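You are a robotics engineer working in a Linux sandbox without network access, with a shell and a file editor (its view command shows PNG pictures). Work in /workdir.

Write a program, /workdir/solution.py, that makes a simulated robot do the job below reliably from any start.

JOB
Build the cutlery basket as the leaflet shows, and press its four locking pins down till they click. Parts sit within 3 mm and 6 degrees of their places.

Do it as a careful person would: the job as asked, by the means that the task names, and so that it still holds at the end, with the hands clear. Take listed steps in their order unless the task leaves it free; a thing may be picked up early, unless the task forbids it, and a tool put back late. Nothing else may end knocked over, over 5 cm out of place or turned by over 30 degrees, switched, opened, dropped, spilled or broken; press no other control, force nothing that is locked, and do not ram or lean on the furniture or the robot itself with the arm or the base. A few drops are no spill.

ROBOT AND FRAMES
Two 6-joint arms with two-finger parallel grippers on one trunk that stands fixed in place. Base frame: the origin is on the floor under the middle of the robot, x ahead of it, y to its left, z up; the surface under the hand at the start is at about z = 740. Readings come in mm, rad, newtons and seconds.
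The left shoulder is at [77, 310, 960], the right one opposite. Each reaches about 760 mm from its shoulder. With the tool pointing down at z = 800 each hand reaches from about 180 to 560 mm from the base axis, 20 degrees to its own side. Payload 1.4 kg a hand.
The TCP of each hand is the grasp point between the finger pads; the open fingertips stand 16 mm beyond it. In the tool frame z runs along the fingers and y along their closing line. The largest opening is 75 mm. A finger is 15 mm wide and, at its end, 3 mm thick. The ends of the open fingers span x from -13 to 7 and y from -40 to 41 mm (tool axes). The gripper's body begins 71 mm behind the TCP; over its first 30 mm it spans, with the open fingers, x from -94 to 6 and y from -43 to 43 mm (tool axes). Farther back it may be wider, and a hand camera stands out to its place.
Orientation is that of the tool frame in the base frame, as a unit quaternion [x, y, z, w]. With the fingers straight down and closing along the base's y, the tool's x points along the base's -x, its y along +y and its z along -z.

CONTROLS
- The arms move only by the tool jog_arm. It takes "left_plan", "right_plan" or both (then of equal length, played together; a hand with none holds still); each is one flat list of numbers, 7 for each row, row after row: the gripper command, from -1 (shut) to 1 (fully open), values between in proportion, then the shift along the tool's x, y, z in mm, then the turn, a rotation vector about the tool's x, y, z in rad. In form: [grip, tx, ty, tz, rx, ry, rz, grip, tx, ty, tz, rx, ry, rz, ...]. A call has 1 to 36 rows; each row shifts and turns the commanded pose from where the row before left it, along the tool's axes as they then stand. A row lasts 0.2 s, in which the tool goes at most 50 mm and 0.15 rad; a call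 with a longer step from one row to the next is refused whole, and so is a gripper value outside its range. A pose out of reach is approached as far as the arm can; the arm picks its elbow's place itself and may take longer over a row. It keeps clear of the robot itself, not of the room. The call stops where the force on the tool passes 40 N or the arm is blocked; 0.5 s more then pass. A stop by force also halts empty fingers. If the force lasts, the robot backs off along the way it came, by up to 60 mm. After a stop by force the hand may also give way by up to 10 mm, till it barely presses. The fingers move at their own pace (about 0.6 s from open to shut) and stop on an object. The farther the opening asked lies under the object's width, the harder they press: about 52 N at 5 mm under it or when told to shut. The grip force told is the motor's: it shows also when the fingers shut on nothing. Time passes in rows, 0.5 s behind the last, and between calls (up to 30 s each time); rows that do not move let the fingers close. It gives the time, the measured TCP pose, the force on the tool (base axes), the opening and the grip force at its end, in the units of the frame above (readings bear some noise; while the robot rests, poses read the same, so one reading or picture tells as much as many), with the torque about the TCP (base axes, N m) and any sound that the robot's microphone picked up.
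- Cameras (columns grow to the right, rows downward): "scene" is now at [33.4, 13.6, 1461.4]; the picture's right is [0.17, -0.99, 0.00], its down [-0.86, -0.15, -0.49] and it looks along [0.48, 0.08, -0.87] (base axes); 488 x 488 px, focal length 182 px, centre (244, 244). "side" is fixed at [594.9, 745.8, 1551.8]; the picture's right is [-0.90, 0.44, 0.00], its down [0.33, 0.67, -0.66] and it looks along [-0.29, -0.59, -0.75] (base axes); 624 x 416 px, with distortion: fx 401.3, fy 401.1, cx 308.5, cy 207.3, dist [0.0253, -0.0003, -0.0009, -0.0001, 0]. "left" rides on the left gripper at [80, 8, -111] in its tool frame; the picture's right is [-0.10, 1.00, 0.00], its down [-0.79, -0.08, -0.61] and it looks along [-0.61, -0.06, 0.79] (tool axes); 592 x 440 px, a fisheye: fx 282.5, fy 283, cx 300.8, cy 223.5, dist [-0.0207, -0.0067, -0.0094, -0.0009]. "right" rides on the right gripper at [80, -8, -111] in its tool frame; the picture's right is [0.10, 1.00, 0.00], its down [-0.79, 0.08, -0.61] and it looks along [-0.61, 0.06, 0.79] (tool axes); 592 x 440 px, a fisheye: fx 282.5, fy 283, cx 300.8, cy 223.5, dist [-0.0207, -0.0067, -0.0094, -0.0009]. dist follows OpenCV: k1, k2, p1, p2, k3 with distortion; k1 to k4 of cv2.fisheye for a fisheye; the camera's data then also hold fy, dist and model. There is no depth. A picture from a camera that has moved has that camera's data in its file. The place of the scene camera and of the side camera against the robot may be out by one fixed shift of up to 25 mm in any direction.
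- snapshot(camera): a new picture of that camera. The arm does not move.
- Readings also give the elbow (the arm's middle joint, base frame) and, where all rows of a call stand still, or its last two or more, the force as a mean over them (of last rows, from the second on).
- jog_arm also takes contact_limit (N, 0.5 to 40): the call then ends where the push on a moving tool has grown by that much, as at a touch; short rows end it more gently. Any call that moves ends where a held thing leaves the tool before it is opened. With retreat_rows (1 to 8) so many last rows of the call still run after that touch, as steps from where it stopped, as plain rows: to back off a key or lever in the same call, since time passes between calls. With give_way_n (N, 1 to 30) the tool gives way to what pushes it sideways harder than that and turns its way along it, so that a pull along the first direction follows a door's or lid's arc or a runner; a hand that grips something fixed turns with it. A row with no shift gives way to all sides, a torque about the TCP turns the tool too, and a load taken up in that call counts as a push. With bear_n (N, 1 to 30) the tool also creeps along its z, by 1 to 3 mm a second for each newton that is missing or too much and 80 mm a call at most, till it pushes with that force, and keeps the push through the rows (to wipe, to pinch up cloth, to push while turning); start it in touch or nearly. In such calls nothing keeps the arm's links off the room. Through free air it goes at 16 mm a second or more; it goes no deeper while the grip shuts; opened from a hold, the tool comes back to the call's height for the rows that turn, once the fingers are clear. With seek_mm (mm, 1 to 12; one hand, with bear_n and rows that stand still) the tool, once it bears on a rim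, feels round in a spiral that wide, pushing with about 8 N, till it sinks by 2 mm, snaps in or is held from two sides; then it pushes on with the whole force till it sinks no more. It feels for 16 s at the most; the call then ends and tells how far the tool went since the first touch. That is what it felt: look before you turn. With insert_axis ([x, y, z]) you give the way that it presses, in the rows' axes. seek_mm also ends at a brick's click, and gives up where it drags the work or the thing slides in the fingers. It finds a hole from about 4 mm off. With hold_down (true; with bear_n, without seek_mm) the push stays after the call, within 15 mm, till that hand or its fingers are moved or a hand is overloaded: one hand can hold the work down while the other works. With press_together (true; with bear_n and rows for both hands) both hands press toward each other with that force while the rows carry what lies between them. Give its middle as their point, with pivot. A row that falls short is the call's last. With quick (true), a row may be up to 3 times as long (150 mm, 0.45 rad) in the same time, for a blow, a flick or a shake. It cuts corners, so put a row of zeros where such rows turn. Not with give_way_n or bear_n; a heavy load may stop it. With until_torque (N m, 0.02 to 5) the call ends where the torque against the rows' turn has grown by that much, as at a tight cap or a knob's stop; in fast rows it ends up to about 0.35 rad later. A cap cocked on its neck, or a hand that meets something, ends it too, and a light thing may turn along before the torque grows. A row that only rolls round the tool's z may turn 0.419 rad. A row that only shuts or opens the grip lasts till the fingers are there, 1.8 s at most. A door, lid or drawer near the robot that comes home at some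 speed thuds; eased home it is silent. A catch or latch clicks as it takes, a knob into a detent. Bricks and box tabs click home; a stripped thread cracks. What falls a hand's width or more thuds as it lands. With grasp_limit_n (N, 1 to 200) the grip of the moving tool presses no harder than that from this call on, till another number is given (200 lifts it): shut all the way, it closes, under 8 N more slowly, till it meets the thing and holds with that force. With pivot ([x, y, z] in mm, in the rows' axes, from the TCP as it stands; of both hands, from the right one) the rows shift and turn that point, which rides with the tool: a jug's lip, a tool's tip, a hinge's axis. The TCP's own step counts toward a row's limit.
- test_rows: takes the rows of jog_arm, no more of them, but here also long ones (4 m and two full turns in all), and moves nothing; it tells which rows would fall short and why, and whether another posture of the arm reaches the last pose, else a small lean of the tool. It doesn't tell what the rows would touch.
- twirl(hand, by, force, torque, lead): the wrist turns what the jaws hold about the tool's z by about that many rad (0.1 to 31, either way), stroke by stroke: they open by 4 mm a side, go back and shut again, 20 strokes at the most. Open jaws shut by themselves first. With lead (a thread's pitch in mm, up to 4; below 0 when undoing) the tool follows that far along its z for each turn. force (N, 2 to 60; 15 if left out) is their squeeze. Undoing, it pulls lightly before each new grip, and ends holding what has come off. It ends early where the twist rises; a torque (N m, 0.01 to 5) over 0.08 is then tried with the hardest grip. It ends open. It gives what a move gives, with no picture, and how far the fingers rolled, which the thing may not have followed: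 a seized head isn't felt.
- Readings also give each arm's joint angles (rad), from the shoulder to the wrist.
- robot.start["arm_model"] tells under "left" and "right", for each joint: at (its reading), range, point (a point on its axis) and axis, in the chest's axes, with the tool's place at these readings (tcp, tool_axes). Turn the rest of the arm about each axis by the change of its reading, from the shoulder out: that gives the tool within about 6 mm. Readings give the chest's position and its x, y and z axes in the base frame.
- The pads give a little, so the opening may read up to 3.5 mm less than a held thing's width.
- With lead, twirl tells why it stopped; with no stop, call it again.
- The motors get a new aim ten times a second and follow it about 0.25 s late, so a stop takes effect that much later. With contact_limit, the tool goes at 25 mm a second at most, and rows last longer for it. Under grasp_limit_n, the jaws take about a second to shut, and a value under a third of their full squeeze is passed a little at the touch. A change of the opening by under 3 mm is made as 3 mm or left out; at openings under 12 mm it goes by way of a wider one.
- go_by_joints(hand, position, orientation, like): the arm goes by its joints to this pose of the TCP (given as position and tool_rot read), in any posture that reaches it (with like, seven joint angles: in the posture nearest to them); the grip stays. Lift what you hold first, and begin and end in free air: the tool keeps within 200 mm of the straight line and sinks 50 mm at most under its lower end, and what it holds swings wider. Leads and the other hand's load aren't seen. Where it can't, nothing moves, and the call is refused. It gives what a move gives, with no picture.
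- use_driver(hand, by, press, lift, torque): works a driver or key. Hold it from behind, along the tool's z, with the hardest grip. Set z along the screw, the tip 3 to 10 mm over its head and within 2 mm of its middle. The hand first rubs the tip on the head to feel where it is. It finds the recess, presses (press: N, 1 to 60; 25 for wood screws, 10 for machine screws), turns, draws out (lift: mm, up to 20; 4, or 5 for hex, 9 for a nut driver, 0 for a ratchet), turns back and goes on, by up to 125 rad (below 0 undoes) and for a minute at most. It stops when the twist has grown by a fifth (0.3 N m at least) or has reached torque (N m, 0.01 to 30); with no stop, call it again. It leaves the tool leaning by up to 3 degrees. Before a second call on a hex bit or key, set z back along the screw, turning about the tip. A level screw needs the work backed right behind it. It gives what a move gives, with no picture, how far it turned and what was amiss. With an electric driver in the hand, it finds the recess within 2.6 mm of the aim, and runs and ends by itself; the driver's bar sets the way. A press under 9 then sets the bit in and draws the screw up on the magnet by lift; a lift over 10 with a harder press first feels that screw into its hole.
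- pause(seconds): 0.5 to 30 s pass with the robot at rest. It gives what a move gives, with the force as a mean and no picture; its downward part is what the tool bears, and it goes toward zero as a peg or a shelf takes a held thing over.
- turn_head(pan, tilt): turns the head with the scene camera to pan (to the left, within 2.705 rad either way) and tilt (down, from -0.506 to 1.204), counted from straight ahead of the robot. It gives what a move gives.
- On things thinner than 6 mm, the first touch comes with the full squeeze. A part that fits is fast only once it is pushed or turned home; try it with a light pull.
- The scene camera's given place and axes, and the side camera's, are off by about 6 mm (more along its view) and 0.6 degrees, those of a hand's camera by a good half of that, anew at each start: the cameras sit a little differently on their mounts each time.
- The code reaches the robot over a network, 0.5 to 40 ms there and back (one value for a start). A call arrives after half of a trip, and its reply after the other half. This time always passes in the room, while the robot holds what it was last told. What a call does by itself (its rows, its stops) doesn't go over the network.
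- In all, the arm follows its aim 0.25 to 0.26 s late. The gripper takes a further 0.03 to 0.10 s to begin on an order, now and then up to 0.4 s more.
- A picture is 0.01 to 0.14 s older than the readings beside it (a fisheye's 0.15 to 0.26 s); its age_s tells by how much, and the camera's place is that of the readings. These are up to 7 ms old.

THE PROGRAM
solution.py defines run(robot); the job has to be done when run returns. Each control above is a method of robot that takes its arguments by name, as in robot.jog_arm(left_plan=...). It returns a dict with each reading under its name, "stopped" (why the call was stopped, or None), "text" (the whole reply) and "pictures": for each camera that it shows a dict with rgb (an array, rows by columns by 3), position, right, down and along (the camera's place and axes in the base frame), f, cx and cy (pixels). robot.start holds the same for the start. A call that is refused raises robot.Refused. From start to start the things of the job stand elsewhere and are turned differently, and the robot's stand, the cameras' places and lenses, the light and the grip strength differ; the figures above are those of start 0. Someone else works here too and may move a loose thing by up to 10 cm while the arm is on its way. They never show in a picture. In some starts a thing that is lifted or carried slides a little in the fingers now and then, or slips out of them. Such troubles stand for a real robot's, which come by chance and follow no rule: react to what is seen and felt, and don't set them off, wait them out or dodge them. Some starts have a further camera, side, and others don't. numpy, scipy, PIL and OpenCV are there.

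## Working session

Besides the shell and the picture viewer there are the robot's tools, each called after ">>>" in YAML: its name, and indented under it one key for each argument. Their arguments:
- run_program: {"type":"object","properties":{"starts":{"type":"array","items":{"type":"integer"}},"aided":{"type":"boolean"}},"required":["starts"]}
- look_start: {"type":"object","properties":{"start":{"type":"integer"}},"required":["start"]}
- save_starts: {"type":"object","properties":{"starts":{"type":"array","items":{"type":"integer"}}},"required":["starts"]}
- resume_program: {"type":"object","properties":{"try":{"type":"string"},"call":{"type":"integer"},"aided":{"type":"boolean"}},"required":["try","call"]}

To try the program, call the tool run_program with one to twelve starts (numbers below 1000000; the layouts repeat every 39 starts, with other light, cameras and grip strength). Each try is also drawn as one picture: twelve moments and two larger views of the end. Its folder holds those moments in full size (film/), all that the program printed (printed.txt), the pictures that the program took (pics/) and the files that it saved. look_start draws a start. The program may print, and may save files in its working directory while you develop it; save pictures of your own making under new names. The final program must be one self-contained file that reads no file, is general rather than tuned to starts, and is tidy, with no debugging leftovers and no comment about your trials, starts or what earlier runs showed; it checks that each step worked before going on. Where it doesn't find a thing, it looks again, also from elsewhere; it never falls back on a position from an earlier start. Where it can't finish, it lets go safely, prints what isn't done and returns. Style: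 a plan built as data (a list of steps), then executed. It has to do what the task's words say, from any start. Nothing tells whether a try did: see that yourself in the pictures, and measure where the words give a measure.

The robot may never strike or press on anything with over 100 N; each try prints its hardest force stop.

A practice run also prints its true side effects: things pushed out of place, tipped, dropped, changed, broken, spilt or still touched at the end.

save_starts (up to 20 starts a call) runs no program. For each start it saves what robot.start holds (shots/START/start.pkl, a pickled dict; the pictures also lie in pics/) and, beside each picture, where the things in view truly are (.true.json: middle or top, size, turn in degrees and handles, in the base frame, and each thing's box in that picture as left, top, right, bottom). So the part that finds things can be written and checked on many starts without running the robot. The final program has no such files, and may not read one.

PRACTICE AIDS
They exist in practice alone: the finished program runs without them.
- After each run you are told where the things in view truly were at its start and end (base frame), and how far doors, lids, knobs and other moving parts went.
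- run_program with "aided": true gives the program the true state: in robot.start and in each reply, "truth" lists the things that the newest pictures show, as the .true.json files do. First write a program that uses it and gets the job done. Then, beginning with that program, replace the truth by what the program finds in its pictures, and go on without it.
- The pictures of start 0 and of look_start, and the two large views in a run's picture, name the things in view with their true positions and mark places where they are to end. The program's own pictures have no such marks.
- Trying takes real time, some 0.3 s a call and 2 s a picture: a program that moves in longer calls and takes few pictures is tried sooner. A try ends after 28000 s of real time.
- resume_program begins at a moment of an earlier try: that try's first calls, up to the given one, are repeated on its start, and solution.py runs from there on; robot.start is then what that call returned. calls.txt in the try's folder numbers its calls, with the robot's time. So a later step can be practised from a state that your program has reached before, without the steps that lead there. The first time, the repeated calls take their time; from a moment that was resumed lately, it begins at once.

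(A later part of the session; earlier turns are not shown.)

>>> run_program:
  starts: [204,209,211,229,243,206]
  aided: true

```text
start 204: the program ran to its end; ended at 1419 s after 781 calls; force stops 0; side effects: none; picture: runs/037_start204/film.png
truly, at the start (base frame, mm): cutlery basket middle [601.0, -28.0, 775.0], turned -96.0 degrees; long divider middle [520.0, 241.0, 782.0], turned -3.0 degrees; long divider middle [518.0, 196.0, 782.0], turned -3.0 degrees; short divider middle [527.0, 376.0, 782.0], turned -3.0 degrees; short divider middle [525.0, 331.0, 782.0], turned -3.0 degrees; short divider middle [523.0, 286.0, 782.0], turned -3.0 degrees; top rail middle [535.0, -340.0, 751.0], turned 0.0 degrees; corner post middle [409.0, -365.0, 772.0], turned 141.0 degrees; corner post middle [456.0, -261.0, 765.0], turned 171.0 degrees; corner post middle [418.0, -244.0, 769.0], turned 173.0 degrees; corner post middle [736.0, -224.0, 766.0], turned 34.0 degrees; locking pin middle [460.0, -369.0, 797.0], turned -90.0 degrees; locking pin middle [510.0, -369.0, 797.0], turned -90.0 degrees; locking pin middle [560.0, -369.0, 797.0], turned -90.0 degrees; locking pin middle [611.0, -367.0, 797.0], turned -90.0 degrees; divider tray middle [523.0, 286.0, 752.0], turned -93.0 degrees
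truly, at the end (base frame, mm): 
Setback: no hand can take a post to its seat
Setback: no hand can take a post to its seat
Setback: no hand can take a post to its seat
Setback: no hand can take a post to its seat
The basket is built and its four pins are locked.
1418.7 292 3410

start 209: the program ran to its end; ended at 1323 s after 577 calls; force stops 0; side effects: none; picture: runs/037_start209/film.png
truly, at the start (base frame, mm): cutlery basket middle [387.0, -67.0, 775.0], turned 3.0 degrees; long divider middle [371.0, 204.0, 782.0], turned 2.0 degrees; long divider middle [372.0, 159.0, 782.0], turned 2.0 degrees; short divider middle [365.0, 339.0, 782.0], turned 2.0 degrees; short divider middle [367.0, 294.0, 782.0], turned 2.0 degrees; short divider middle [369.0, 249.0, 782.0], turned 2.0 degrees; top rail middle [378.0, -395.0, 751.0], turned 6.0 degrees; corner post middle [301.0, -377.0, 784.0], turned -84.0 degrees; corner post middle [365.0, -243.0, 751.0], turned 115.0 degrees; corner post middle [400.0, -365.0, 784.0], turned -84.0 degrees; corner post middle [570.0, -277.0, 763.0], turned -78.0 degrees; locking pin middle [308.0, -432.0, 797.0], turned -84.0 degrees; locking pin middle [357.0, -426.0, 797.0], turned -84.0 degrees; locking pin middle [406.0, -421.0, 797.0], turned -84.0 degrees; locking pin middle [457.0, -413.0, 797.0], turned -84.0 degrees; divider tray middle [369.0, 249.0, 752.0], turned -88.0 degrees
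truly, at the end (base frame, mm): cutlery basket middle [368.0, -23.0, 775.0], turned -1.0 degrees; long divider middle [368.0, 11.0, 783.0], turned -1.0 degrees; long divider middle [367.0, -55.0, 783.0], turned -1.0 degrees; short divider middle [301.0, -22.0, 783.0], turned -91.0 degrees; short divider middle [368.0, -22.0, 783.0], turned -91.0 degrees; short divider middle [435.0, -23.0, 783.0], turned -91.0 degrees; top rail middle [378.0, -395.0, 751.0], turned 6.0 degrees; corner post middle [243.0, 69.0, 832.0], turned -74.0 degrees; corner post middle [492.0, -116.0, 832.0], turned -23.0 degrees; corner post middle [495.0, 67.0, 832.0], turned -30.0 degrees; corner post middle [570.0, -277.0, 763.0], turned -77.0 degrees; locking pin middle [308.0, -432.0, 797.0], turned -84.0 degrees; locking pin middle [357.0, -426.0, 797.0], turned -84.0 degrees; locking pin middle [406.0, -421.0, 797.0], turned -84.0 degrees; locking pin middle [457.0, -414.0, 797.0], turned -84.0 degrees; rail tray middle [378.0, -395.0, 762.0], turned -84.0 degrees
Setback: no hand can take a post to its seat
Setback: no hand can take a post to its seat
Setback: no hand can take a post to its seat
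Setback: no hand can take a post to its seat
Setback: the fingers have missed the post, or caught more than that
Setback: the post isn't where it was
Setback: a post isn't found
Setback: the post isn't where it was
Setback: the post isn't where it was
Setback: the post isn't where it was
Setback: a post isn't found
Setback: the fingers have missed the post, or caught more than that
Not done: fit post 4 of 4; fit rail 1 of 1; fit pin 1 of 4; fit pin 2 of 4; fit pin 3 of 4; fit pin 4 of 4; press pin 1 of 4 till it clicks; press pin 2 of 4 till it clicks; press pin 3 of 4 till it clicks; press pin 4 of 4 till it clicks; check the basket; take the hands away
1323.3 224 2918

start 211: the program ran to its end; ended at 1217 s after 713 calls; force stops 0; side effects: none; picture: runs/037_start211/film.png
truly, at the start (base frame, mm): cutlery basket middle [484.0, -115.0, 775.0], turned 157.0 degrees; long divider middle [509.0, 165.0, 782.0], turned 1.0 degrees; long divider middle [510.0, 120.0, 782.0], turned 1.0 degrees; short divider middle [506.0, 300.0, 782.0], turned 1.0 degrees; short divider middle [507.0, 255.0, 782.0], turned 1.0 degrees; short divider middle [508.0, 210.0, 782.0], turned 1.0 degrees; top rail middle [494.0, -476.0, 751.0], turned 3.0 degrees; corner post middle [418.0, -453.0, 784.0], turned -87.0 degrees; corner post middle [421.0, -308.0, 751.0], turned -3.0 degrees; corner post middle [461.0, -298.0, 775.0], turned -92.0 degrees; corner post middle [568.0, -446.0, 784.0], turned -87.0 degrees; locking pin middle [421.0, -508.0, 797.0], turned -87.0 degrees; locking pin middle [471.0, -506.0, 797.0], turned -87.0 degrees; locking pin middle [520.0, -504.0, 797.0], turned -87.0 degrees; locking pin middle [572.0, -500.0, 797.0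], turned -87.0 degrees; divider tray middle [508.0, 210.0, 752.0], turned -89.0 degrees
truly, at the end (base frame, mm): cutlery basket middle [422.0, -86.0, 775.0], turned -90.0 degrees; long divider middle [455.0, -85.0, 783.0], turned -89.0 degrees; long divider middle [389.0, -86.0, 783.0], turned -90.0 degrees; short divider middle [421.0, -85.0, 783.0], turned 0.0 degrees; short divider middle [422.0, -152.0, 783.0], turned 0.0 degrees; short divider middle [421.0, -18.0, 783.0], turned 0.0 degrees; top rail middle [421.0, -86.0, 862.0], turned 91.0 degrees; corner post middle [332.0, -213.0, 832.0], turned -107.0 degrees; corner post middle [512.0, 41.0, 832.0], turned -22.0 degrees; corner post middle [514.0, -211.0, 832.0], turned -31.0 degrees; corner post middle [330.0, 39.0, 832.0], turned -44.0 degrees; locking pin middle [514.0, -211.0, 835.0], turned -44.0 degrees; locking pin middle [332.0, -212.0, 835.0], turned -44.0 degrees; locking pin middle [512.0, 41.0, 835.0], turned -30.0 degrees; locking pin middle [330.0, 40.0, 835.0], turned 1.0 degrees; rail tray middle [494.0, -476.0, 762.0], turned -87.0 degrees
The basket is built and its four pins are locked.
1217.0 272 3037

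start 229: the program ran to its end; ended at 1758 s after 865 calls; force stops 0; side effects: none; picture: runs/037_start229/film.png
truly, at the start (base frame, mm): cutlery basket middle [491.0, -58.0, 775.0], turned -93.0 degrees; long divider middle [478.0, 211.0, 782.0], turned -5.0 degrees; long divider middle [474.0, 166.0, 782.0], turned -5.0 degrees; short divider middle [490.0, 346.0, 782.0], turned -5.0 degrees; short divider middle [486.0, 301.0, 782.0], turned -5.0 degrees; short divider middle [482.0, 256.0, 782.0], turned -5.0 degrees; top rail middle [493.0, -379.0, 751.0], turned 1.0 degrees; corner post middle [418.0, -354.0, 784.0], turned -89.0 degrees; corner post middle [364.0, -263.0, 755.0], turned 92.0 degrees; corner post middle [518.0, -351.0, 784.0], turned -89.0 degrees; corner post middle [696.0, -301.0, 759.0], turned -80.0 degrees; locking pin middle [420.0, -409.0, 797.0], turned -89.0 degrees; locking pin middle [469.0, -408.0, 797.0], turned -89.0 degrees; locking pin middle [519.0, -407.0, 797.0], turned -89.0 degrees; locking pin middle [570.0, -404.0, 797.0], turned -89.0 degrees; divider tray middle [482.0, 256.0, 752.0], turned -95.0 degrees
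truly, at the end (base frame, mm): cutlery basket middle [410.0, -44.0, 775.0], turned -89.0 degrees; long divider middle [442.0, -43.0, 783.0], turned -89.0 degrees; long divider middle [376.0, -44.0, 783.0], turned -89.0 degrees; short divider middle [408.0, 24.0, 783.0], turned 1.0 degrees; short divider middle [409.0, -43.0, 783.0], turned 1.0 degrees; short divider middle [410.0, -110.0, 783.0], turned 1.0 degrees; top rail middle [410.0, -44.0, 862.0], turned 91.0 degrees; corner post middle [499.0, 83.0, 832.0], turned -47.0 degrees; corner post middle [317.0, 80.0, 832.0], turned 24.0 degrees; corner post middle [502.0, -169.0, 832.0], turned -55.0 degrees; corner post middle [321.0, -172.0, 832.0], turned -21.0 degrees; locking pin middle [502.0, -168.0, 836.0], turned -59.0 degrees; locking pin middle [320.0, -171.0, 835.0], turned -44.0 degrees; locking pin middle [499.0, 84.0, 835.0], turned -29.0 degrees; locking pin middle [317.0, 81.0, 835.0], turned 1.0 degrees; rail tray middle [493.0, -380.0, 762.0], turned -88.0 degrees
Setback: the right arm was stopped in row 4 (right hand): the held thing left the tool; the commanded pose is now the measured one
Setback: the fingers don't get round the post
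Setback: the fingers don't get round the post
Setback: the fingers don't get round the post
Setback: the fingers don't get round the post
Setback: the fingers don't get round the post
Setback: the fingers don't get round the post
Setback: the fingers don't get round the post
Setback: the fingers don't get round the post
Setback: the fingers don't get round the post
Setback: the fingers don't get round the post
The basket is built and its four pins are locked.
1758.3 310 4788

start 243: the program ran to its end; ended at 1393 s after 786 calls; force stops 0; side effects: none; picture: runs/037_start243/film.png
truly, at the start (base frame, mm): cutlery basket middle [601.0, -28.0, 775.0], turned -96.0 degrees; long divider middle [520.0, 241.0, 782.0], turned -3.0 degrees; long divider middle [518.0, 196.0, 782.0], turned -3.0 degrees; short divider middle [527.0, 376.0, 782.0], turned -3.0 degrees; short divider middle [525.0, 331.0, 782.0], turned -3.0 degrees; short divider middle [523.0, 286.0, 782.0], turned -3.0 degrees; top rail middle [535.0, -340.0, 751.0], turned 0.0 degrees; corner post middle [409.0, -365.0, 772.0], turned 141.0 degrees; corner post middle [456.0, -261.0, 765.0], turned 171.0 degrees; corner post middle [418.0, -244.0, 769.0], turned 173.0 degrees; corner post middle [736.0, -224.0, 766.0], turned 34.0 degrees; locking pin middle [460.0, -369.0, 797.0], turned -90.0 degrees; locking pin middle [510.0, -369.0, 797.0], turned -90.0 degrees; locking pin middle [560.0, -369.0, 797.0], turned -90.0 degrees; locking pin middle [611.0, -367.0, 797.0], turned -90.0 degrees; divider tray middle [523.0, 286.0, 752.0], turned -93.0 degrees
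truly, at the end (base frame, mm): 
Setback: no hand can take a post to its seat
Setback: the right arm was stopped in row 4 (right hand): the arm was blocked; the commanded pose is now the measured one
The basket is built and its four pins are locked.
1393.3 298 3350

start 206: the program ran to its end; ended at 1227 s after 686 calls; force stops 0; side effects: none; picture: runs/037_start206/film.png
truly, at the start (base frame, mm): cutlery basket middle [532.0, 37.0, 775.0], turned -75.0 degrees; long divider middle [542.0, 310.0, 782.0], turned 1.0 degrees; long divider middle [542.0, 265.0, 782.0], turned 1.0 degrees; short divider middle [541.0, 445.0, 782.0], turned 1.0 degrees; short divider middle [541.0, 400.0, 782.0], turned 1.0 degrees; short divider middle [542.0, 355.0, 782.0], turned 1.0 degrees; top rail middle [518.0, -285.0, 751.0], turned 0.0 degrees; corner post middle [443.0, -259.0, 784.0], turned -90.0 degrees; corner post middle [493.0, -258.0, 784.0], turned -90.0 degrees; corner post middle [463.0, -206.0, 765.0], turned 170.0 degrees; corner post middle [593.0, -258.0, 784.0], turned -90.0 degrees; locking pin middle [444.0, -314.0, 797.0], turned -90.0 degrees; locking pin middle [494.0, -314.0, 797.0], turned -90.0 degrees; locking pin middle [543.0, -314.0, 797.0], turned -90.0 degrees; locking pin middle [595.0, -312.0, 797.0], turned -90.0 degrees; divider tray middle [542.0, 355.0, 752.0], turned -89.0 degrees
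truly, at the end (base frame, mm): cutlery basket middle [454.0, 12.0, 775.0], turned -90.0 degrees; long divider middle [487.0, 13.0, 783.0], turned -90.0 degrees; long divider middle [421.0, 12.0, 783.0], turned 90.0 degrees; short divider middle [453.0, 79.0, 783.0], turned 0.0 degrees; short divider middle [454.0, 12.0, 783.0], turned 0.0 degrees; short divider middle [454.0, -55.0, 783.0], turned 0.0 degrees; top rail middle [454.0, 13.0, 862.0], turned 90.0 degrees; corner post middle [545.0, 138.0, 832.0], turned -22.0 degrees; corner post middle [362.0, 138.0, 832.0], turned -19.0 degrees; corner post middle [546.0, -114.0, 832.0], turned 23.0 degrees; corner post middle [363.0, -114.0, 832.0], turned -62.0 degrees; locking pin middle [363.0, -114.0, 835.0], turned -45.0 degrees; locking pin middle [545.0, -114.0, 835.0], turned -74.0 degrees; locking pin middle [545.0, 138.0, 835.0], turned -45.0 degrees; locking pin middle [363.0, 138.0, 837.0], turned -30.0 degrees; divider tray middle [542.0, 355.0, 752.0], turned -89.0 degrees
Setback: the left arm was stopped in row 7 (left hand): the held thing left the tool; the commanded pose is now the measured one
Setback: the right arm was stopped in row 4 (right hand): the arm was blocked; the commanded pose is now the measured one
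The basket is built and its four pins are locked.
1227.3 248 2815
```

```bash
cd /workdir && cd runs/037_start209 && ls | head -50 && grep -nE "TAKE|PRINT|FOUND|TRUEMOVE|FIT" log.txt | cut -c1-230 | tail -70
```

```text
calls.txt
film
film.png
job347.pkl
job352.pkl
job356.pkl
job360.pkl
job390.pkl
job398.pkl
job424.pkl
job456.pkl
job487.pkl
job517.pkl
job543.pkl
log.txt
pics
printed.txt
solution.py
v001.jpg
v002.jpg
v003.jpg
v004.jpg
v005.jpg
v006.jpg
v007.jpg
v008.jpg
v009.jpg
v010.jpg
v011.jpg
v012.jpg
v013.jpg
v014.jpg
v015.jpg
v016.jpg
v017.jpg
v018.jpg
v019.jpg
v020.jpg
v021.jpg
v022.jpg
v023.jpg
v024.jpg
v025.jpg
v026.jpg
v027.jpg
v028.jpg
v029.jpg
v030.jpg
v031.jpg
v032.jpg
28:[102|38] TAKE basket right cost 1.6 at [385.1 -64.8 740. ] tool z [-0.0, -0.0, -1.0] phi 0 grip [ -37.  -100.7   58. ] 36 q [0.4 0.5 1.9 0.6 1.6 0.3]
34:[148|47]   TRUEMOVE cutlery basket [387. -67. 775.] [360. -36. 789.]
37:[154|51]   TRUEMOVE cutlery basket [360. -36. 789.] [368. -23. 775.]
39:[154|51] TAKE post right cost 10.9 at [ 364.4 -240.9  750. ] tool z [-0.45, -0.21, -0.87] phi -60 grip [-11.9   0.   19.4] 32 q [ 0.3  1.1  1.2  1.3  1.7 -0.1]
47:[172|60] FIT post seat [ 350.8 -370.   784. ] rail tray
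84:[236|103] TAKE long divider left cost 1.5 at [367.7 205.5 745.4] tool z [0.26, 0.02, -0.97] phi -15 grip [-4.5  0.  59. ] 24.0 q [0.3 0.3 2.2 0.4 1.6 0.4]
92:[284|113] FIT long divider seat [366.8  12.1 744.4] basket
111:[314|135] TAKE long divider left cost 1.7 at [369.9 160.2 745.4] tool z [0.26, 0.01, -0.96] phi -15 grip [-4.5  0.  59. ] 24.0 q [0.4 0.4 2.1 0.4 1.7 0.5]
117:[333|143] FIT long divider seat [365.9 -54.7 744.7] basket
145:[370|174] TAKE short divider left cost 2.7 at [367.  250.1 745.6] tool z [0.27, 0.01, -0.96] phi -15 grip [-16.5   0.   59. ] 24.0 q [0.2 0.2 2.3 0.3 1.6 0.2]
151:[390|182] FIT short divider seat [433.7 -22.2 745.2] basket
170:[421|204] TAKE short divider left cost 2.6 at [365.3 295.2 745.6] tool z [0.26, 0.01, -0.96] phi -15 grip [-16.5   0.   59. ] 24.0 q [0.  0.2 2.3 0.3 1.6 0.1]
176:[442|212] FIT short divider seat [366.  -21.6 745.2] basket
198:[475|237] TAKE short divider left cost 2.6 at [363.5 340.5 745.8] tool z [0.27, 0.01, -0.96] phi -15 grip [55.5  0.  59. ] 24.0 q [-0.1  0.5  2.   0.4  1.5 -0.1]
204:[496|245] FIT short divider seat [298.5 -20.8 745.1] basket
226:[530|270] TAKE post right cost 3.1 at [ 400.1 -366.6  785. ] tool z [0.5, -0.08, -0.86] phi -30 grip [-3.6  0.  10.2] 42 q [-0.2  0.3  2.4 -0.1  1.6 -0. ]
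234:[557|280] FIT post seat [492.6  68.4 835. ] basket
248:[581|296] TAKE post right cost 2.6 at [ 349.8 -371.5  785.4] tool z [0.17, 0.2, -0.97] phi -15 grip [-3.4  0.  11.2] 42 q [-0.3  0.3  2.3  0.4  1.4 -1.1]
254:[598|303] FIT post seat [ 491.8 -113.5  834.7] basket
268:[619|319] TAKE post right cost 2.3 at [ 300.2 -377.2  785.1] tool z [0.0, -0.01, -1.0] phi 0 grip [-3.  0. 12.] 42 q [-0.2  0.3  2.3  0.5  1.6 -0.8]
275:[635|327] FIT post seat [241.2  70.6 834. ] basket
293:[663|347] PRINT Setback: no hand can take a post to its seat
296:[699|352] PRINT Setback: no hand can take a post to its seat
299:[732|356] PRINT Setback: no hand can take a post to its seat
302:[765|360] PRINT Setback: no hand can take a post to its seat
319:[844|382] FOUND post [ 215.8 -630.2  758. ]
320:[844|382] TAKE post right cost 5.4 at [ 215.8 -630.2  758. ] tool z [0.71, -0.04, -0.71] phi 40 grip [ 2.8  0.  18.1] 42 q [-1.4  0.6  2.1  0.2  0.8 -1.3]
328:[874|390] PRINT Setback: the fingers have missed the post, or caught more than that
331:[880|395] TAKE post right cost 6.9 at [ 215.6 -633.3  756.1] tool z [0.52, -0.03, -0.86] phi -50 grip [-8.1  0.  12.8] 42 q [-1.6  0.6  2.1  0.3  1.1  1.7]
333:[889|398] PRINT Setback: the post isn't where it was
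352:[945|424] PRINT Setback: a post isn't found
372:[1007|450] FOUND post [ 321.5 -634.2  742.7]
373:[1007|450] TAKE post right cost 32.0 at [ 321.5 -634.2  742.7] tool z [-0.24, 0.0, -0.97] phi -75 grip [-12.4   0.   16.2] 42 q [-0.8  1.2  1.   1.1  1.8 -0.7]
379:[1049|456] PRINT Setback: the post isn't where it was
396:[1087|477] FOUND post [ 413.9 -628.8  783.5]
397:[1087|477] TAKE post right cost 5.3 at [ 413.9 -628.8  783.5] tool z [0.76, 0.03, -0.64] phi 50 grip [-0.4  0.  13.6] 42 q [-1.   0.7  1.9 -0.1  0.9 -0.8]
407:[1113|487] PRINT Setback: the post isn't where it was
421:[1142|505] FOUND post [ 288.1 -635.8  760.9]
422:[1142|505] TAKE post right cost 2.9 at [ 288.1 -635.8  760.9] tool z [0.72, 0.02, -0.7] phi 15 grip [-2.4  0.  12.7] 42 q [-1.2  0.6  2.1  0.1  0.9 -1.1]
433:[1167|517] PRINT Setback: the post isn't where it was
452:[1220|543] PRINT Setback: a post isn't found
472:[1290|569] FOUND post [ 476.  -635.8  751.1]
473:[1290|569] TAKE post right cost 9.5 at [ 476.  -635.8  751.1] tool z [0.75, 0.01, -0.66] phi 50 grip [ 7.3  0.  10. ] 42 q [-0.8  0.9  1.7 -0.1  1.  -0.7]
479:[1319|576] PRINT Setback: the fingers have missed the post, or caught more than that
480:[1319|576] PRINT Not done: fit post 4 of 4; fit rail 1 of 1; fit pin 1 of 4; fit pin 2 of 4; fit pin 3 of 4; fit pin 4 of 4; press pin 1 of 4 till it clicks; press pin 2 of 4 till it clicks; press pin 3 of 4 till it clicks; pr
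481:[1323|577] PRINT 1323.3 224 2918
```

View /workdir/runs/037_start209/film.png

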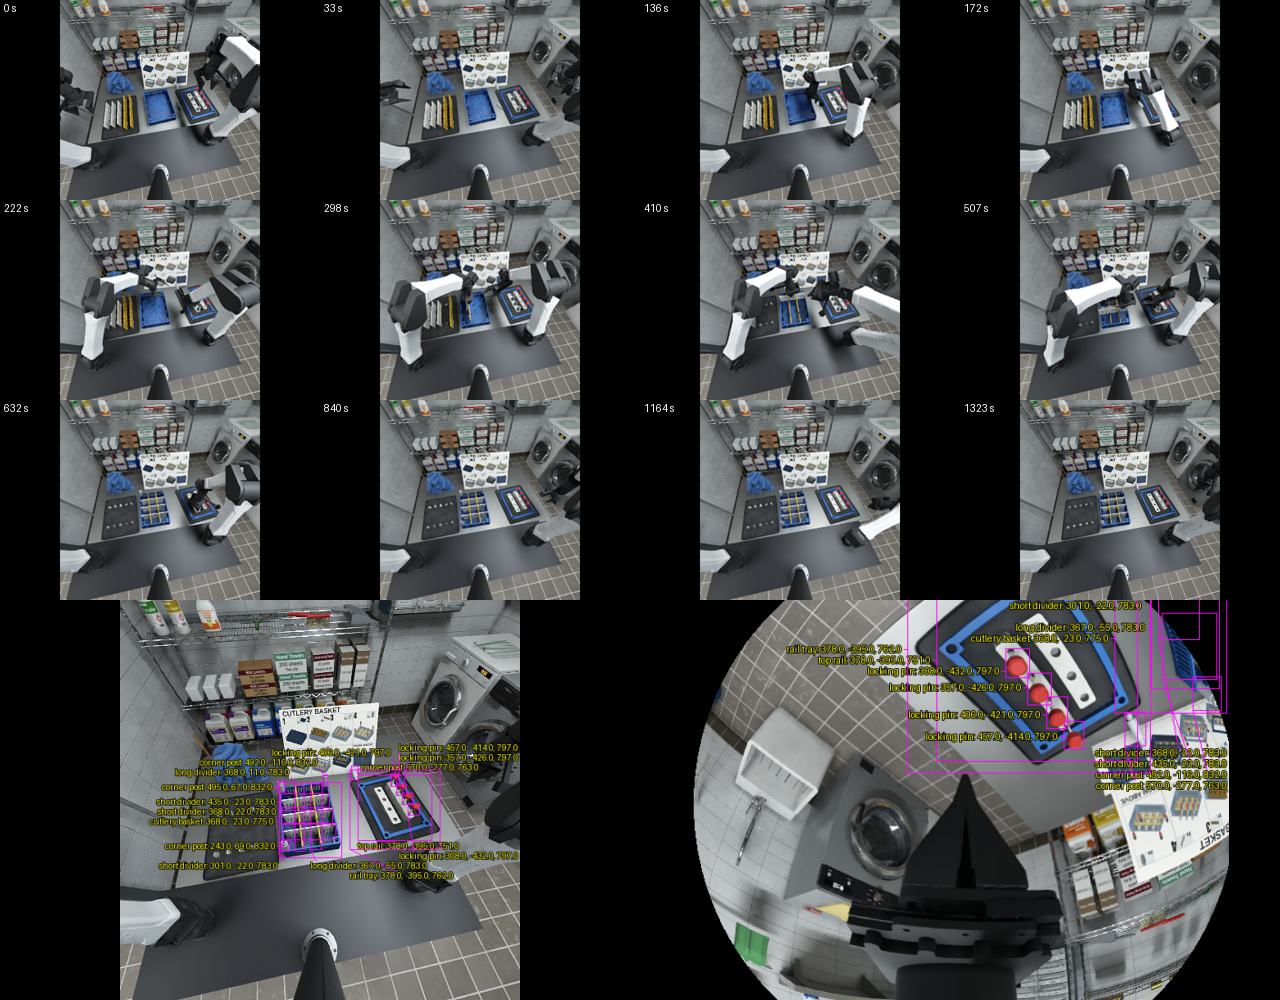

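```bash
cd /workdir/runs && for d in 037_* 034_start20[0-3]; do echo $d $(stat -c %y $d/solution.py | cut -c12-19) $(stat -c %y $d/calls.txt | cut -c12-19) $(stat -c %y $d/film.png | cut -c12-19) $(ls -l --time-style=+%T $d/pics | awk 'NR>1{print $6}' | sort | sed -n '1p;$p' | tr '\n' ' '); done; ls -l --time-style=+%T 037_start209/job*.pkl 037_start204/job*.pkl 037_start229/job*.pkl| awk '{print $6,$7}'
```

```text
037_start204 08:12:33 00:00:00 00:00:00 00:00:00 00:00:00
037_start206 08:12:01 00:00:00 00:00:00 00:00:00 00:00:00
037_start209 08:12:01 00:00:00 00:00:00 00:00:00 00:00:00
037_start211 08:12:02 00:00:00 00:00:00 00:00:00 00:00:00
037_start229 08:11:59 00:00:00 00:00:00 00:00:00 00:00:00
037_start243 08:12:37 00:00:00 00:00:00 00:00:00 00:00:00
034_start200 06:57:16 00:00:00 00:00:00 00:00:00 00:00:00
034_start201 06:58:38 00:00:00 00:00:00 00:00:00 00:00:00
034_start202 06:57:15 00:00:00 00:00:00 00:00:00 00:00:00
034_start203 06:58:40 00:00:00 00:00:00 00:00:00 00:00:00
08:38:18 037_start204/job425.pkl
08:38:54 037_start204/job430.pkl
08:39:28 037_start204/job434.pkl
08:40:02 037_start204/job438.pkl
08:35:22 037_start209/job347.pkl
08:36:55 037_start209/job352.pkl
08:38:12 037_start209/job356.pkl
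08:39:41 037_start209/job360.pkl
08:42:54 037_start209/job390.pkl
08:43:21 037_start209/job398.pkl
08:45:47 037_start209/job424.pkl
08:49:56 037_start209/job456.pkl
08:52:38 037_start209/job487.pkl
08:54:43 037_start209/job517.pkl
08:57:08 037_start209/job543.pkl
08:21:06 037_start229/job122.pkl
08:22:18 037_start229/job138.pkl
08:23:21 037_start229/job154.pkl
08:24:32 037_start229/job166.pkl
08:25:46 037_start229/job182.pkl
08:26:58 037_start229/job194.pkl
08:29:02 037_start229/job213.pkl
08:30:46 037_start229/job227.pkl
08:32:24 037_start229/job240.pkl
08:34:01 037_start229/job254.pkl
08:35:24 037_start229/job265.pkl
```

```bash
cd /workdir && sed -n 1,400p src/j_job.py
```

```text
# ---------------------------------------------------------------- the job

LOOKS = {"right": [(330, -350), (500, -350), (500, -50), (350, -50)], "left": [(330, 300), (500, 300), (450, 100)]}
NEAR_EDGE, FAR_EDGE, SHIFT_REACH = (200, -650), (800, 600), 104
PIN_PROUD = 10.0
PRESS_FORCES = (9, 14, 19, 24, 30)
COST_LIMITS = (14, 20, 32, np.inf)
MOST_TRIES = 12


def slab(top):
    """Stands for whatever may lie on the table unseen."""
    shape = Shape(DARK)
    shape.solid((0, -900, 700), (1200, 900, top))
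    return shape, np.eye(4)


def fallen_top(kind):
    """How high a fallen thing may reach; a flat one can come to stand on the basket."""
    return 880 if kind in FACES else 822


class Job(Worker):
    """The steps of the job.  Each does only what is still missing, so it can be tried again."""

    def __init__(self, robot):
        super().__init__(robot)
        self.dice, self.setbacks, self.views = np.random.default_rng(0), 0, []
        self.basket = self.rail_tray = None

    def scan(self, arm, targets, distance, unseen, **wishes):
        """Pictures of places on the table; after a setback they are taken from elsewhere."""
        if len(targets):
            self.park(self.other(arm))
        self.world.fixtures += unseen
        try:
            astray = self.dice.normal(size=(len(targets), 2)) * 25 * min(self.setbacks, 2)
            views = [self.look_at(arm, (*target, TABLE + 20), distance, **wishes) for target in targets + astray]
        finally:
            del self.world.fixtures[1:]
        return [view for view in views if view]

    def survey(self):
        world = self.world
        world.forget()
        unseen = [slab(850)] + [(SHAPES["leaflet"], at(530, y, TABLE) @ turned(LEAFLET_LEAN * Y)) for y in (-200, 200)]
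        for arm in self.arms:
            arm.reset_aim()
        self.views = [view for arm in self.arms for view in self.scan(arm, LOOKS[arm.side], 330, unseen)]
        for kind in GUESSES:
            thing = world.add(kind, np.eye(4), np.ones(6))
            if not discover(world, self.views, thing):
                raise Trouble(f"the {kind} isn't found")
            if kind == "long divider":
                tray = self.add_tray("divider tray", thing, -CLIP_ROWS[1], doubts(1.5, 0.1, 0.0003, 0.01))
                for y in np.delete(CLIP_ROWS, 1):
                    world.add("long divider" if y < 0 else "short divider", tray.pose @ at(0, y, TRAY_FLOOR),
                              doubts(1.5, 0.3, 0.02, 0.01), tray)
                self.settle_rows(tray)
            if kind == "rail":
                self.rail_tray = tray = self.add_tray("rail tray", thing, 0, doubts(2, 0.1, 0.0003, 0.02))
                for x in RACK_HOLES:
                    world.add("pin", tray.pose @ at(x, PIN_RACK_Y, 8), doubts(0.7, 0.5, 0.03, 0.001), tray)
            world.study(self.views, world.things[world.things.index(thing):])
        if min(world.backing([view], world.things) for view in self.views) < 0.4 - 0.08 * self.setbacks:
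            raise Trouble("the pictures of the table don't agree")
        self.basket = world.of("basket")[0]
        for _ in range(4):
            world.add("post", self.rail_tray.pose @ at(25, 50), np.ones(6)).lost = True

    def add_tray(self, kind, part, y, sigmas):
        tray = self.world.add(kind, part.pose @ at(0, y, -TRAY_FLOOR), sigmas, part)
        part.base, tray.base = tray, None
        return tray

    def settle_rows(self, tray):
        """The divider that was found may be either of the two yellow ones."""
        options, scores = [tray.pose @ at(0, y) for y in CLIP_ROWS[1:4]], []
        for pose in options:
            self.world.put(tray, pose, doubts(3, 0.1, 0.0003, 0.015))
            scores.append(self.world.backing(self.views, self.world.family(tray)))
        self.world.put(tray, options[np.argmax(scores)], doubts(4, 0.1, 0.0003, 0.02))
        for divider in self.world.family(tray):
            self.world.loosen(divider, doubts(1.2, 0, 0.015, 0.008))

    def known(self):
        return self.world.placed(self.arms)

    def lost(self, kind):
        return [thing for thing in self.world.of(kind) if thing.lost]

    def count_posts(self):
        """Finds the posts: those in the rack, then those that lie or stand about."""
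        world, tray = self.world, self.rail_tray
        views = self.scan(self.right, apply(tray.pose, [(-50, 60, 0), (70, 60, 0)])[:, :2], 250, [slab(822)])
        for seat in self.free(self.rack_seats(), "post"):
            score, pose = try_shape(views + self.views[:4], SHAPES["post"], seat.pose, POST_DOUBT, Solids(self.known()))
            for post in self.lost("post")[:int(score > 0.48 and norm(pose[:3, 3] - seat.pose[:3, 3]) < 5)]:
                world.put(post, seat.pose, doubts(0.7, 0.3, 0.01, 0.001), tray)
                post.lost = False
        for view in views:
            world.see(view, [post for post in world.of("post") if not post.lost])
        self.search("post", tray.place[:2] + (25, 50), (215, 170), views)

    def search(self, kind, middle, reach, views):
        """Looks for the lost parts of a kind round a place, and looks again where it is in doubt."""
        reach = np.add(reach, 50 * min(self.setbacks, 3))
        low, high = np.maximum(middle - reach, NEAR_EDGE), np.minimum(middle + reach, FAR_EDGE)
        targets = low + (high - low) * [(0.15, 0.28), (0.15, 0.8), (0.5, 0.8), (0.82, 0.8), (0.82, 0.28)]
        for bar, steepness in ((0.75, 90), (0.68, 65), (0.55, 90)):
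            lost = self.lost(kind)
            if not lost:
                return
            for arm, own in ((self.right, targets[:, 1] < 150), (self.left, targets[:, 1] >= 150)):
                views = views + self.scan(arm, targets[own], 250, [slab(fallen_top(kind))], steepness=steepness * DEG)
            found = FINDERS[kind](kind, views, low, high, self.known())[:len(lost) + 1]
            for thing, (score, pose) in zip(lost, found):
                if score > bar:
                    self.world.put(thing, pose, doubts(2, 2.5, 0.05, 0.02 * (kind in FACES)))
                    thing.lost, thing.haunts, thing.misses = False, [], []
            targets = np.array([pose[:2, 3] for score, pose in found if score <= bar] or [middle])
        if self.lost(kind):
            raise Trouble(f"a {kind} isn't found")

    def rack_seats(self):
        return [Seat(self.rail_tray, at(x, POST_RACK_Y, POST_RACK_HIGH + SHOULDER_AT), SPIGOT, 7) for x in RACK_HOLES]

    def stages(self, kind):
        """Places to change the grip.  A flat thing is held up between the arms; a post or pin
        is leant on the rail or the pin rack, or laid down in the open."""
        tray, solids = self.rail_tray, self.world.solids(self.arms)
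        if kind in FACES:
            return [Seat(None, at(x, 0, 900, yaw * DEG) @ turned(-taker.outward * lean * DEG * X), taker=taker)
                    for taker in self.arms for x, yaw, lean in combos((400,), (-40, -20, 0, 20, 40), (30,)) if kind != "rail"]
        if kind == "post":
            leaning = [at(x, 80, 25.5) @ turned(-64 * DEG * X) for x in RACK_HOLES]
            leaning += [at(-112, y, 25.5) @ turned(-64 * DEG * Y) for y in (-62, 62)]
            lying, headings = at(z=POST_RADIUS) @ turned(90 * DEG * Y), spins(8)[:4]
        else:
            feet = [at(x, -108, 7, 90 * DEG) for x in (-50, 0, 50)] + [at(-159, PIN_RACK_Y, 7), at(159, PIN_RACK_Y, 7, np.pi)]
            leaning = [foot @ turned(55.5 * DEG * Y) for foot in feet]
            lying, headings = at(-60, 0, PIN_RADIUS) @ turned(84.7 * DEG * Y), spins(8)
        stages = [Seat(tray, pose) for pose in leaning if all(
            norm(thing.place - (tray.pose @ pose)[:3, 3]) > 32 for thing in self.world.of(kind))]
        spots = tray.place * [1, 1, 0] + combos(np.arange(-110, 140, 12), np.arange(190, 520, 12), [TABLE])
        room = np.minimum(solids.distance(spots + 12 * Z), 90) - abs(spots[:, 1]) / 20
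        return stages + [Seat(None, at(*spots[room.argmax()]) @ heading @ lying) for heading in headings if room.max() > 35]

    def seats(self, kind):
        """The basket's seats for a kind of part, those farthest from the robot first."""
        basket, top = self.basket, BASKET_HIGH + 2 * SHOULDER_AT
        return sorted({
            "long divider": [Seat(basket, at(0, y, FLOOR), BASKET_HIGH - FLOOR, 9) for y in LONG_SLOTS],
            "short divider": [Seat(basket, at(x, 0, FLOOR, np.pi / 2), BASKET_HIGH - FLOOR, 9) for x in SHORT_SLOTS],
            "post": [Seat(basket, at(*corner, BASKET_HIGH + SHOULDER_AT), SPIGOT, 7) for corner in CORNERS],
            "rail": [Seat(basket, at(z=top), SPIGOT, 7)],
            "pin": [Seat(basket, at(*corner, top + RAIL_HIGH + HEAD_HIGH - PIN_LONG + PIN_PROUD),
                         PIN_LONG - HEAD_HIGH - PIN_PROUD - 1.5, 8, PIN_PROUD) for corner in CORNERS],
        }[kind], key=lambda seat: -seat.pose[0, 3])

    def free(self, seats, kind):
        return [seat for seat in seats if not any(map(seat.holds, self.world.of(kind)))]

    def spare(self, seats, kind):
        return [thing for thing in self.world.of(kind) if not any(seat.holds(thing) for seat in seats)]

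    def fill(self, things, seats, limits):
        """Takes one of the things to a seat, or puts it down where it can be gripped better; tells whether it could."""
        kind, stages = things[0].kind, []
        for limit in limits:
            if self.transfer(things, seats[:1], limit) or self.transfer(things, seats[1:], limit):
                return True
            if not stages:
                stages = self.stages(kind)
                for stage in stages:
                    onward = best_errand(self.world, [stage.taker] if stage.taker else self.arms, [Thing(kind, stage.pose, None, None)], seats[:2], 18)
                    stage.toll, stage.onward = onward.cost / 2 if onward else np.inf, seats
            if self.transfer(things, [stage for stage in stages if stage.toll < limit], 0.9 * limit):
                return True
        return False

    def gather_posts(self, count, limits):
        """Stands loose posts in the rack till it holds so many, or none of them can be taken at these costs."""
        rack = self.rack_seats()
        for _ in range(6):
            loose = self.spare(rack, "post")
            if len(loose) <= 4 - count or not self.fill(loose, self.free(rack, "post"), limits):
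                return

    def building_sites(self):
        """Places for the basket, the handiest first; None stands for where it is."""
        basket = self.basket
        front = min(apply(tray.pose, np.insert(combos((-1, 1), (-1, 1)) * TRAY_HALF, 2, 0, axis=1))[:, 0].min()
                    for tray in self.world.of("rail tray", "divider tray"))
        sites = np.array([at(x, y, TABLE, yaw) for x, y, yaw in combos(
            np.arange(320, 560, 15), basket.place[1] + np.arange(-75, 76, 15), np.arange(-60, 120, 15) * DEG)])
        rim = apply(sites, basket.shape.edges[np.isclose(basket.shape.edges[:, 2], 0.7), :3][::2] + 6 * Z)
        sites, rim = (each[rim[..., 0].min(1) > max(front - 10, 225)] for each in (sites, rim))
        sites = sites[self.world.solids([*self.arms, basket]).distance(rim).min(1) > 12]
        sites = np.vstack([[basket.pose], sites[np.argsort(sites[:, 0, 3])][:250]])
        turns = wrap(np.arctan2(sites[:, 1, 0], sites[:, 0, 0]) - yaw_of(basket.pose), np.pi)
        costs = 1.0 + norm(sites[:, :3, 3] - basket.place) / 200 + abs(turns)
        costs[0] = -1.0
        for post in self.spare(self.rack_seats(), "post"):
            gaps = norm(np.maximum(abs(apply(inverse(sites), [post.place])[:, 0, :2]) - BASKET_HALF, 0))
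            costs += np.maximum(110 - gaps, 0) / 12
        for kind in ("long divider", "short divider", "rail", "pin"):
            way, starts = HANDLING[kind], np.array([thing.pose for thing in self.world.of(kind)])
            picks = [way.costs + reach_costs(arm, way, starts, way.lift).max(0) for arm in self.arms]
            for seat in self.seats(kind):
                costs += np.min([(pick + reach_costs(arm, way, sites @ seat.offset, seat.depth + HOVER)).min(1)
                                 for arm, pick in zip(self.arms, picks)], 0)
        return [sites[i] if i else None for i in np.argsort(costs)[:8]]

    def bring_basket(self):
        for site in self.building_sites():
            if site is None or self.transfer([self.basket], [Seat(None, site)]):
                return

    def install(self, kind, count):
        """Fits parts of a kind till the basket holds so many.  A fallen flat one comes first, unless it proves hard to take."""
        seats = self.seats(kind)
        for _ in range(5):
            free, spare = self.free(seats, kind), self.spare(seats, kind)
            if len(seats) - len(free) >= count:
                return self.settle(kind) if kind != "pin" else None
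            if not spare:
                self.world.of(kind)[self.setbacks % len(seats)].lost = True
                raise Trouble(f"a {kind} is missing")
            if kind in FACES and self.setbacks < 5:
                spare = [thing for thing in spare if "tray" not in thing.root.kind] or spare
            if not self.fill(spare, free, COST_LIMITS):
                spare[self.setbacks % len(spare)].lost = self.setbacks > 2
                raise Trouble(f"no hand can take a {kind} to its seat")
        raise Trouble(f"the {kind} doesn't stay in its seat")

    def seated(self, kind):
        return [(thing, seat) for seat in self.seats(kind) for thing in self.world.of(kind) if seat.holds(thing)]

    def settle(self, kind):
        """Presses down what stands too high, also when seen from the side."""
        for thing, seat in self.seated(kind):
            for _ in range(3):
                if seat.misfit(thing)[:, 2].max() >= 2.5 + self.setbacks:
                    self.look_across(self.left if thing.place[1] > 0 else self.right, thing, doubts(0.3, 2.5, 0.012, 0.001))
                heights = seat.misfit(thing)[:, 2]
                if heights.max() < 2.5 + self.setbacks:
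                    break
                self.press(thing, seat, heights.argmax(), PRESS_FORCES[:2 + self.setbacks])
            else:
                raise Trouble(f"the {kind} doesn't go right down")

    def lock_pins(self, count):
        """Presses pins down till so many have clicked."""
        for pin, seat in self.seated("pin")[:count]:
            if not pin.locked:
                self.press(pin, seat, 0, PRESS_FORCES)
                pin.locked |= pin.fit.used and seat.misfit(pin)[0, 2] < 1 and self.setbacks > 2
                if not pin.locked:
                    raise Trouble("a pin hasn't clicked")

    def inspect(self):
        """Looks at the finished basket from both sides."""
        for arm in self.arms:
            self.park(self.other(arm))
            self.look_at(arm, self.basket.place + 100 * Z, 280, steepness=65 * DEG)
        for kind, count in PARTS[:-1]:
            if self.free(self.seats(kind), kind):
                raise Trouble(f"a {kind} is out of its seat")
        self.install(*PARTS[-1])
        self.lock_pins(4)

    def withdraw(self):
        for arm in self.arms:
            self.park(arm)

    def look_round(self, thing, haunts):
        """Pictures from above and aslant of the places where a lost thing has been."""
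        places = [thing.place[:2]]
        for seat in haunts:
            if min(norm(seat.pose[:2, 3] - place) for place in places) > 80:
                places.append(seat.pose[:2, 3])
        top = max(apply(rider.pose, rider.shape.balls()[:, :3])[:, 2].max() for rider in self.world.family(thing.root))
        unseen, views = [slab(fallen_top(thing.kind) if thing.haunts else max(822, top + 15))], []
        for arm in sorted(self.arms, key=lambda arm: 300 * len(self.held(arm)) - arm.outward * thing.place[1]):
            for steepness in (90, 55) if len(views) < 2 else ():
                views += self.scan(arm, np.array(places), 300 if thing.root.kind in CARRIERS else 250, unseen, steepness=steepness * DEG)
        if not views:
            raise Trouble(f"no camera can look for the {thing.kind}")
        return views

    def find_again(self, thing):
        """Looks for a lost thing where it has been, and then round about."""
        world, root, haunts = self.world, thing.root, thing.haunts or [seat_of(thing)]
        views = self.look_round(thing, haunts)
        if root is not thing and world.backing(views, [root]) < 0.45:
            sweep(world, views, root, seat_of(root), SHIFT_REACH)
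        reaches = (0,) if thing.kind in FINDERS else (0, SHIFT_REACH)
        if any(sweep(world, views, thing, seat, reach) for reach in reaches for seat in haunts):
            thing.lost, thing.haunts = False, []
        elif thing.kind in FINDERS:
            places = np.array([thing.place[:2]] + [seat.pose[:2, 3] for seat in haunts])
            self.search(thing.kind, places.mean(0), np.ptp(places, axis=0) / 2 + SHIFT_REACH + 20, views)
        else:
            raise Trouble(f"the {thing.kind} is lost")
        for view in views:
            world.see(view, world.family(thing.root))

    def recover(self):
        """Frees the arms, finds what is lost, and fits or puts back what a hand still holds."""
        for arm in self.arms:
            for thing in self.held(arm):
                if not arm.pinches():
                    self.world.hand_over(thing, None, np.zeros(6))
                    thing.lost = True
            if not self.held(arm):
                arm.grip(max(arm.gap, 32))
            for least in (12, 6, 6):
                if clearance(arm, arm.joints, arm.gap, self.world.solids(self.arms + self.held(arm)), self.cargo(arm)) < least:
                    self.back_off(arm)
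            arm.reset_aim()
        if self.setbacks > 1:
            self.world.mistrust()
        for thing in self.world.things:
            if thing.lost:
                self.find_again(thing)
        for arm in self.arms:
            for thing in self.held(arm):
                self.deliver(arm.errand, arm.errand.seat if self.setbacks < 3 else thing.haunts[0])

    def attempt(self, step, *arguments):
        """Tries a step till it has worked; tells whether it has."""
        for self.setbacks in range(MOST_TRIES):
            try:
                self.world.daring = min(self.setbacks, 3)
                if self.setbacks:
                    self.recover()
                step(self, *arguments)
                return True
            except (Trouble, self.robot.Refused) as trouble:
                print(f"Setback: {trouble}")
        return False

    def give_up(self):
        """Lowers what a hand still holds till it rests, lets go and withdraws."""
        for arm in self.arms:
            for thing in self.held(arm):
                for _ in range(60):
                    goal = moved(arm.tool(), -8 * Z)
                    arm.slide(goal)
                    if norm(arm.miss(goal, FINGERTIP)) > 5:
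                        break
                self.world.hand_over(thing, None, np.zeros(6))
                arm.grip(40)
                arm.rise(50)
        self.withdraw()


PARTS = (("long divider", 2), ("short divider", 3), ("post", 4), ("rail", 1), ("pin", 4))
PLAN = [
    ("find the basket, the trays and their parts", Job.survey),
    ("find the posts", Job.count_posts),
    *((f"rack post {count} if it is easy to take", Job.gather_posts, count, COST_LIMITS[:2]) for count in range(1, 5)),
    ("bring the basket within reach", Job.bring_basket),
    *((f"rack post {count}", Job.gather_posts, count, COST_LIMITS) for count in range(1, 5)),
    *((f"fit {kind} {count} of {total}", Job.install, kind, count) for kind, total in PARTS for count in range(1, total + 1)),
    *((f"press pin {count} of 4 till it clicks", Job.lock_pins, count) for count in range(1, 5)),
    ("check the basket", Job.inspect),
    ("take the hands away", Job.withdraw),
]


def run(robot):
    job = Job(robot)
    for done, (_, *step) in enumerate(PLAN):
        if not job.attempt(*step):
            print("Not done: " + "; ".join(text for text, *_ in PLAN[done:]))
            job.attempt(Job.give_up)
            return
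    print("The basket is built and its four pins are locked.")
```

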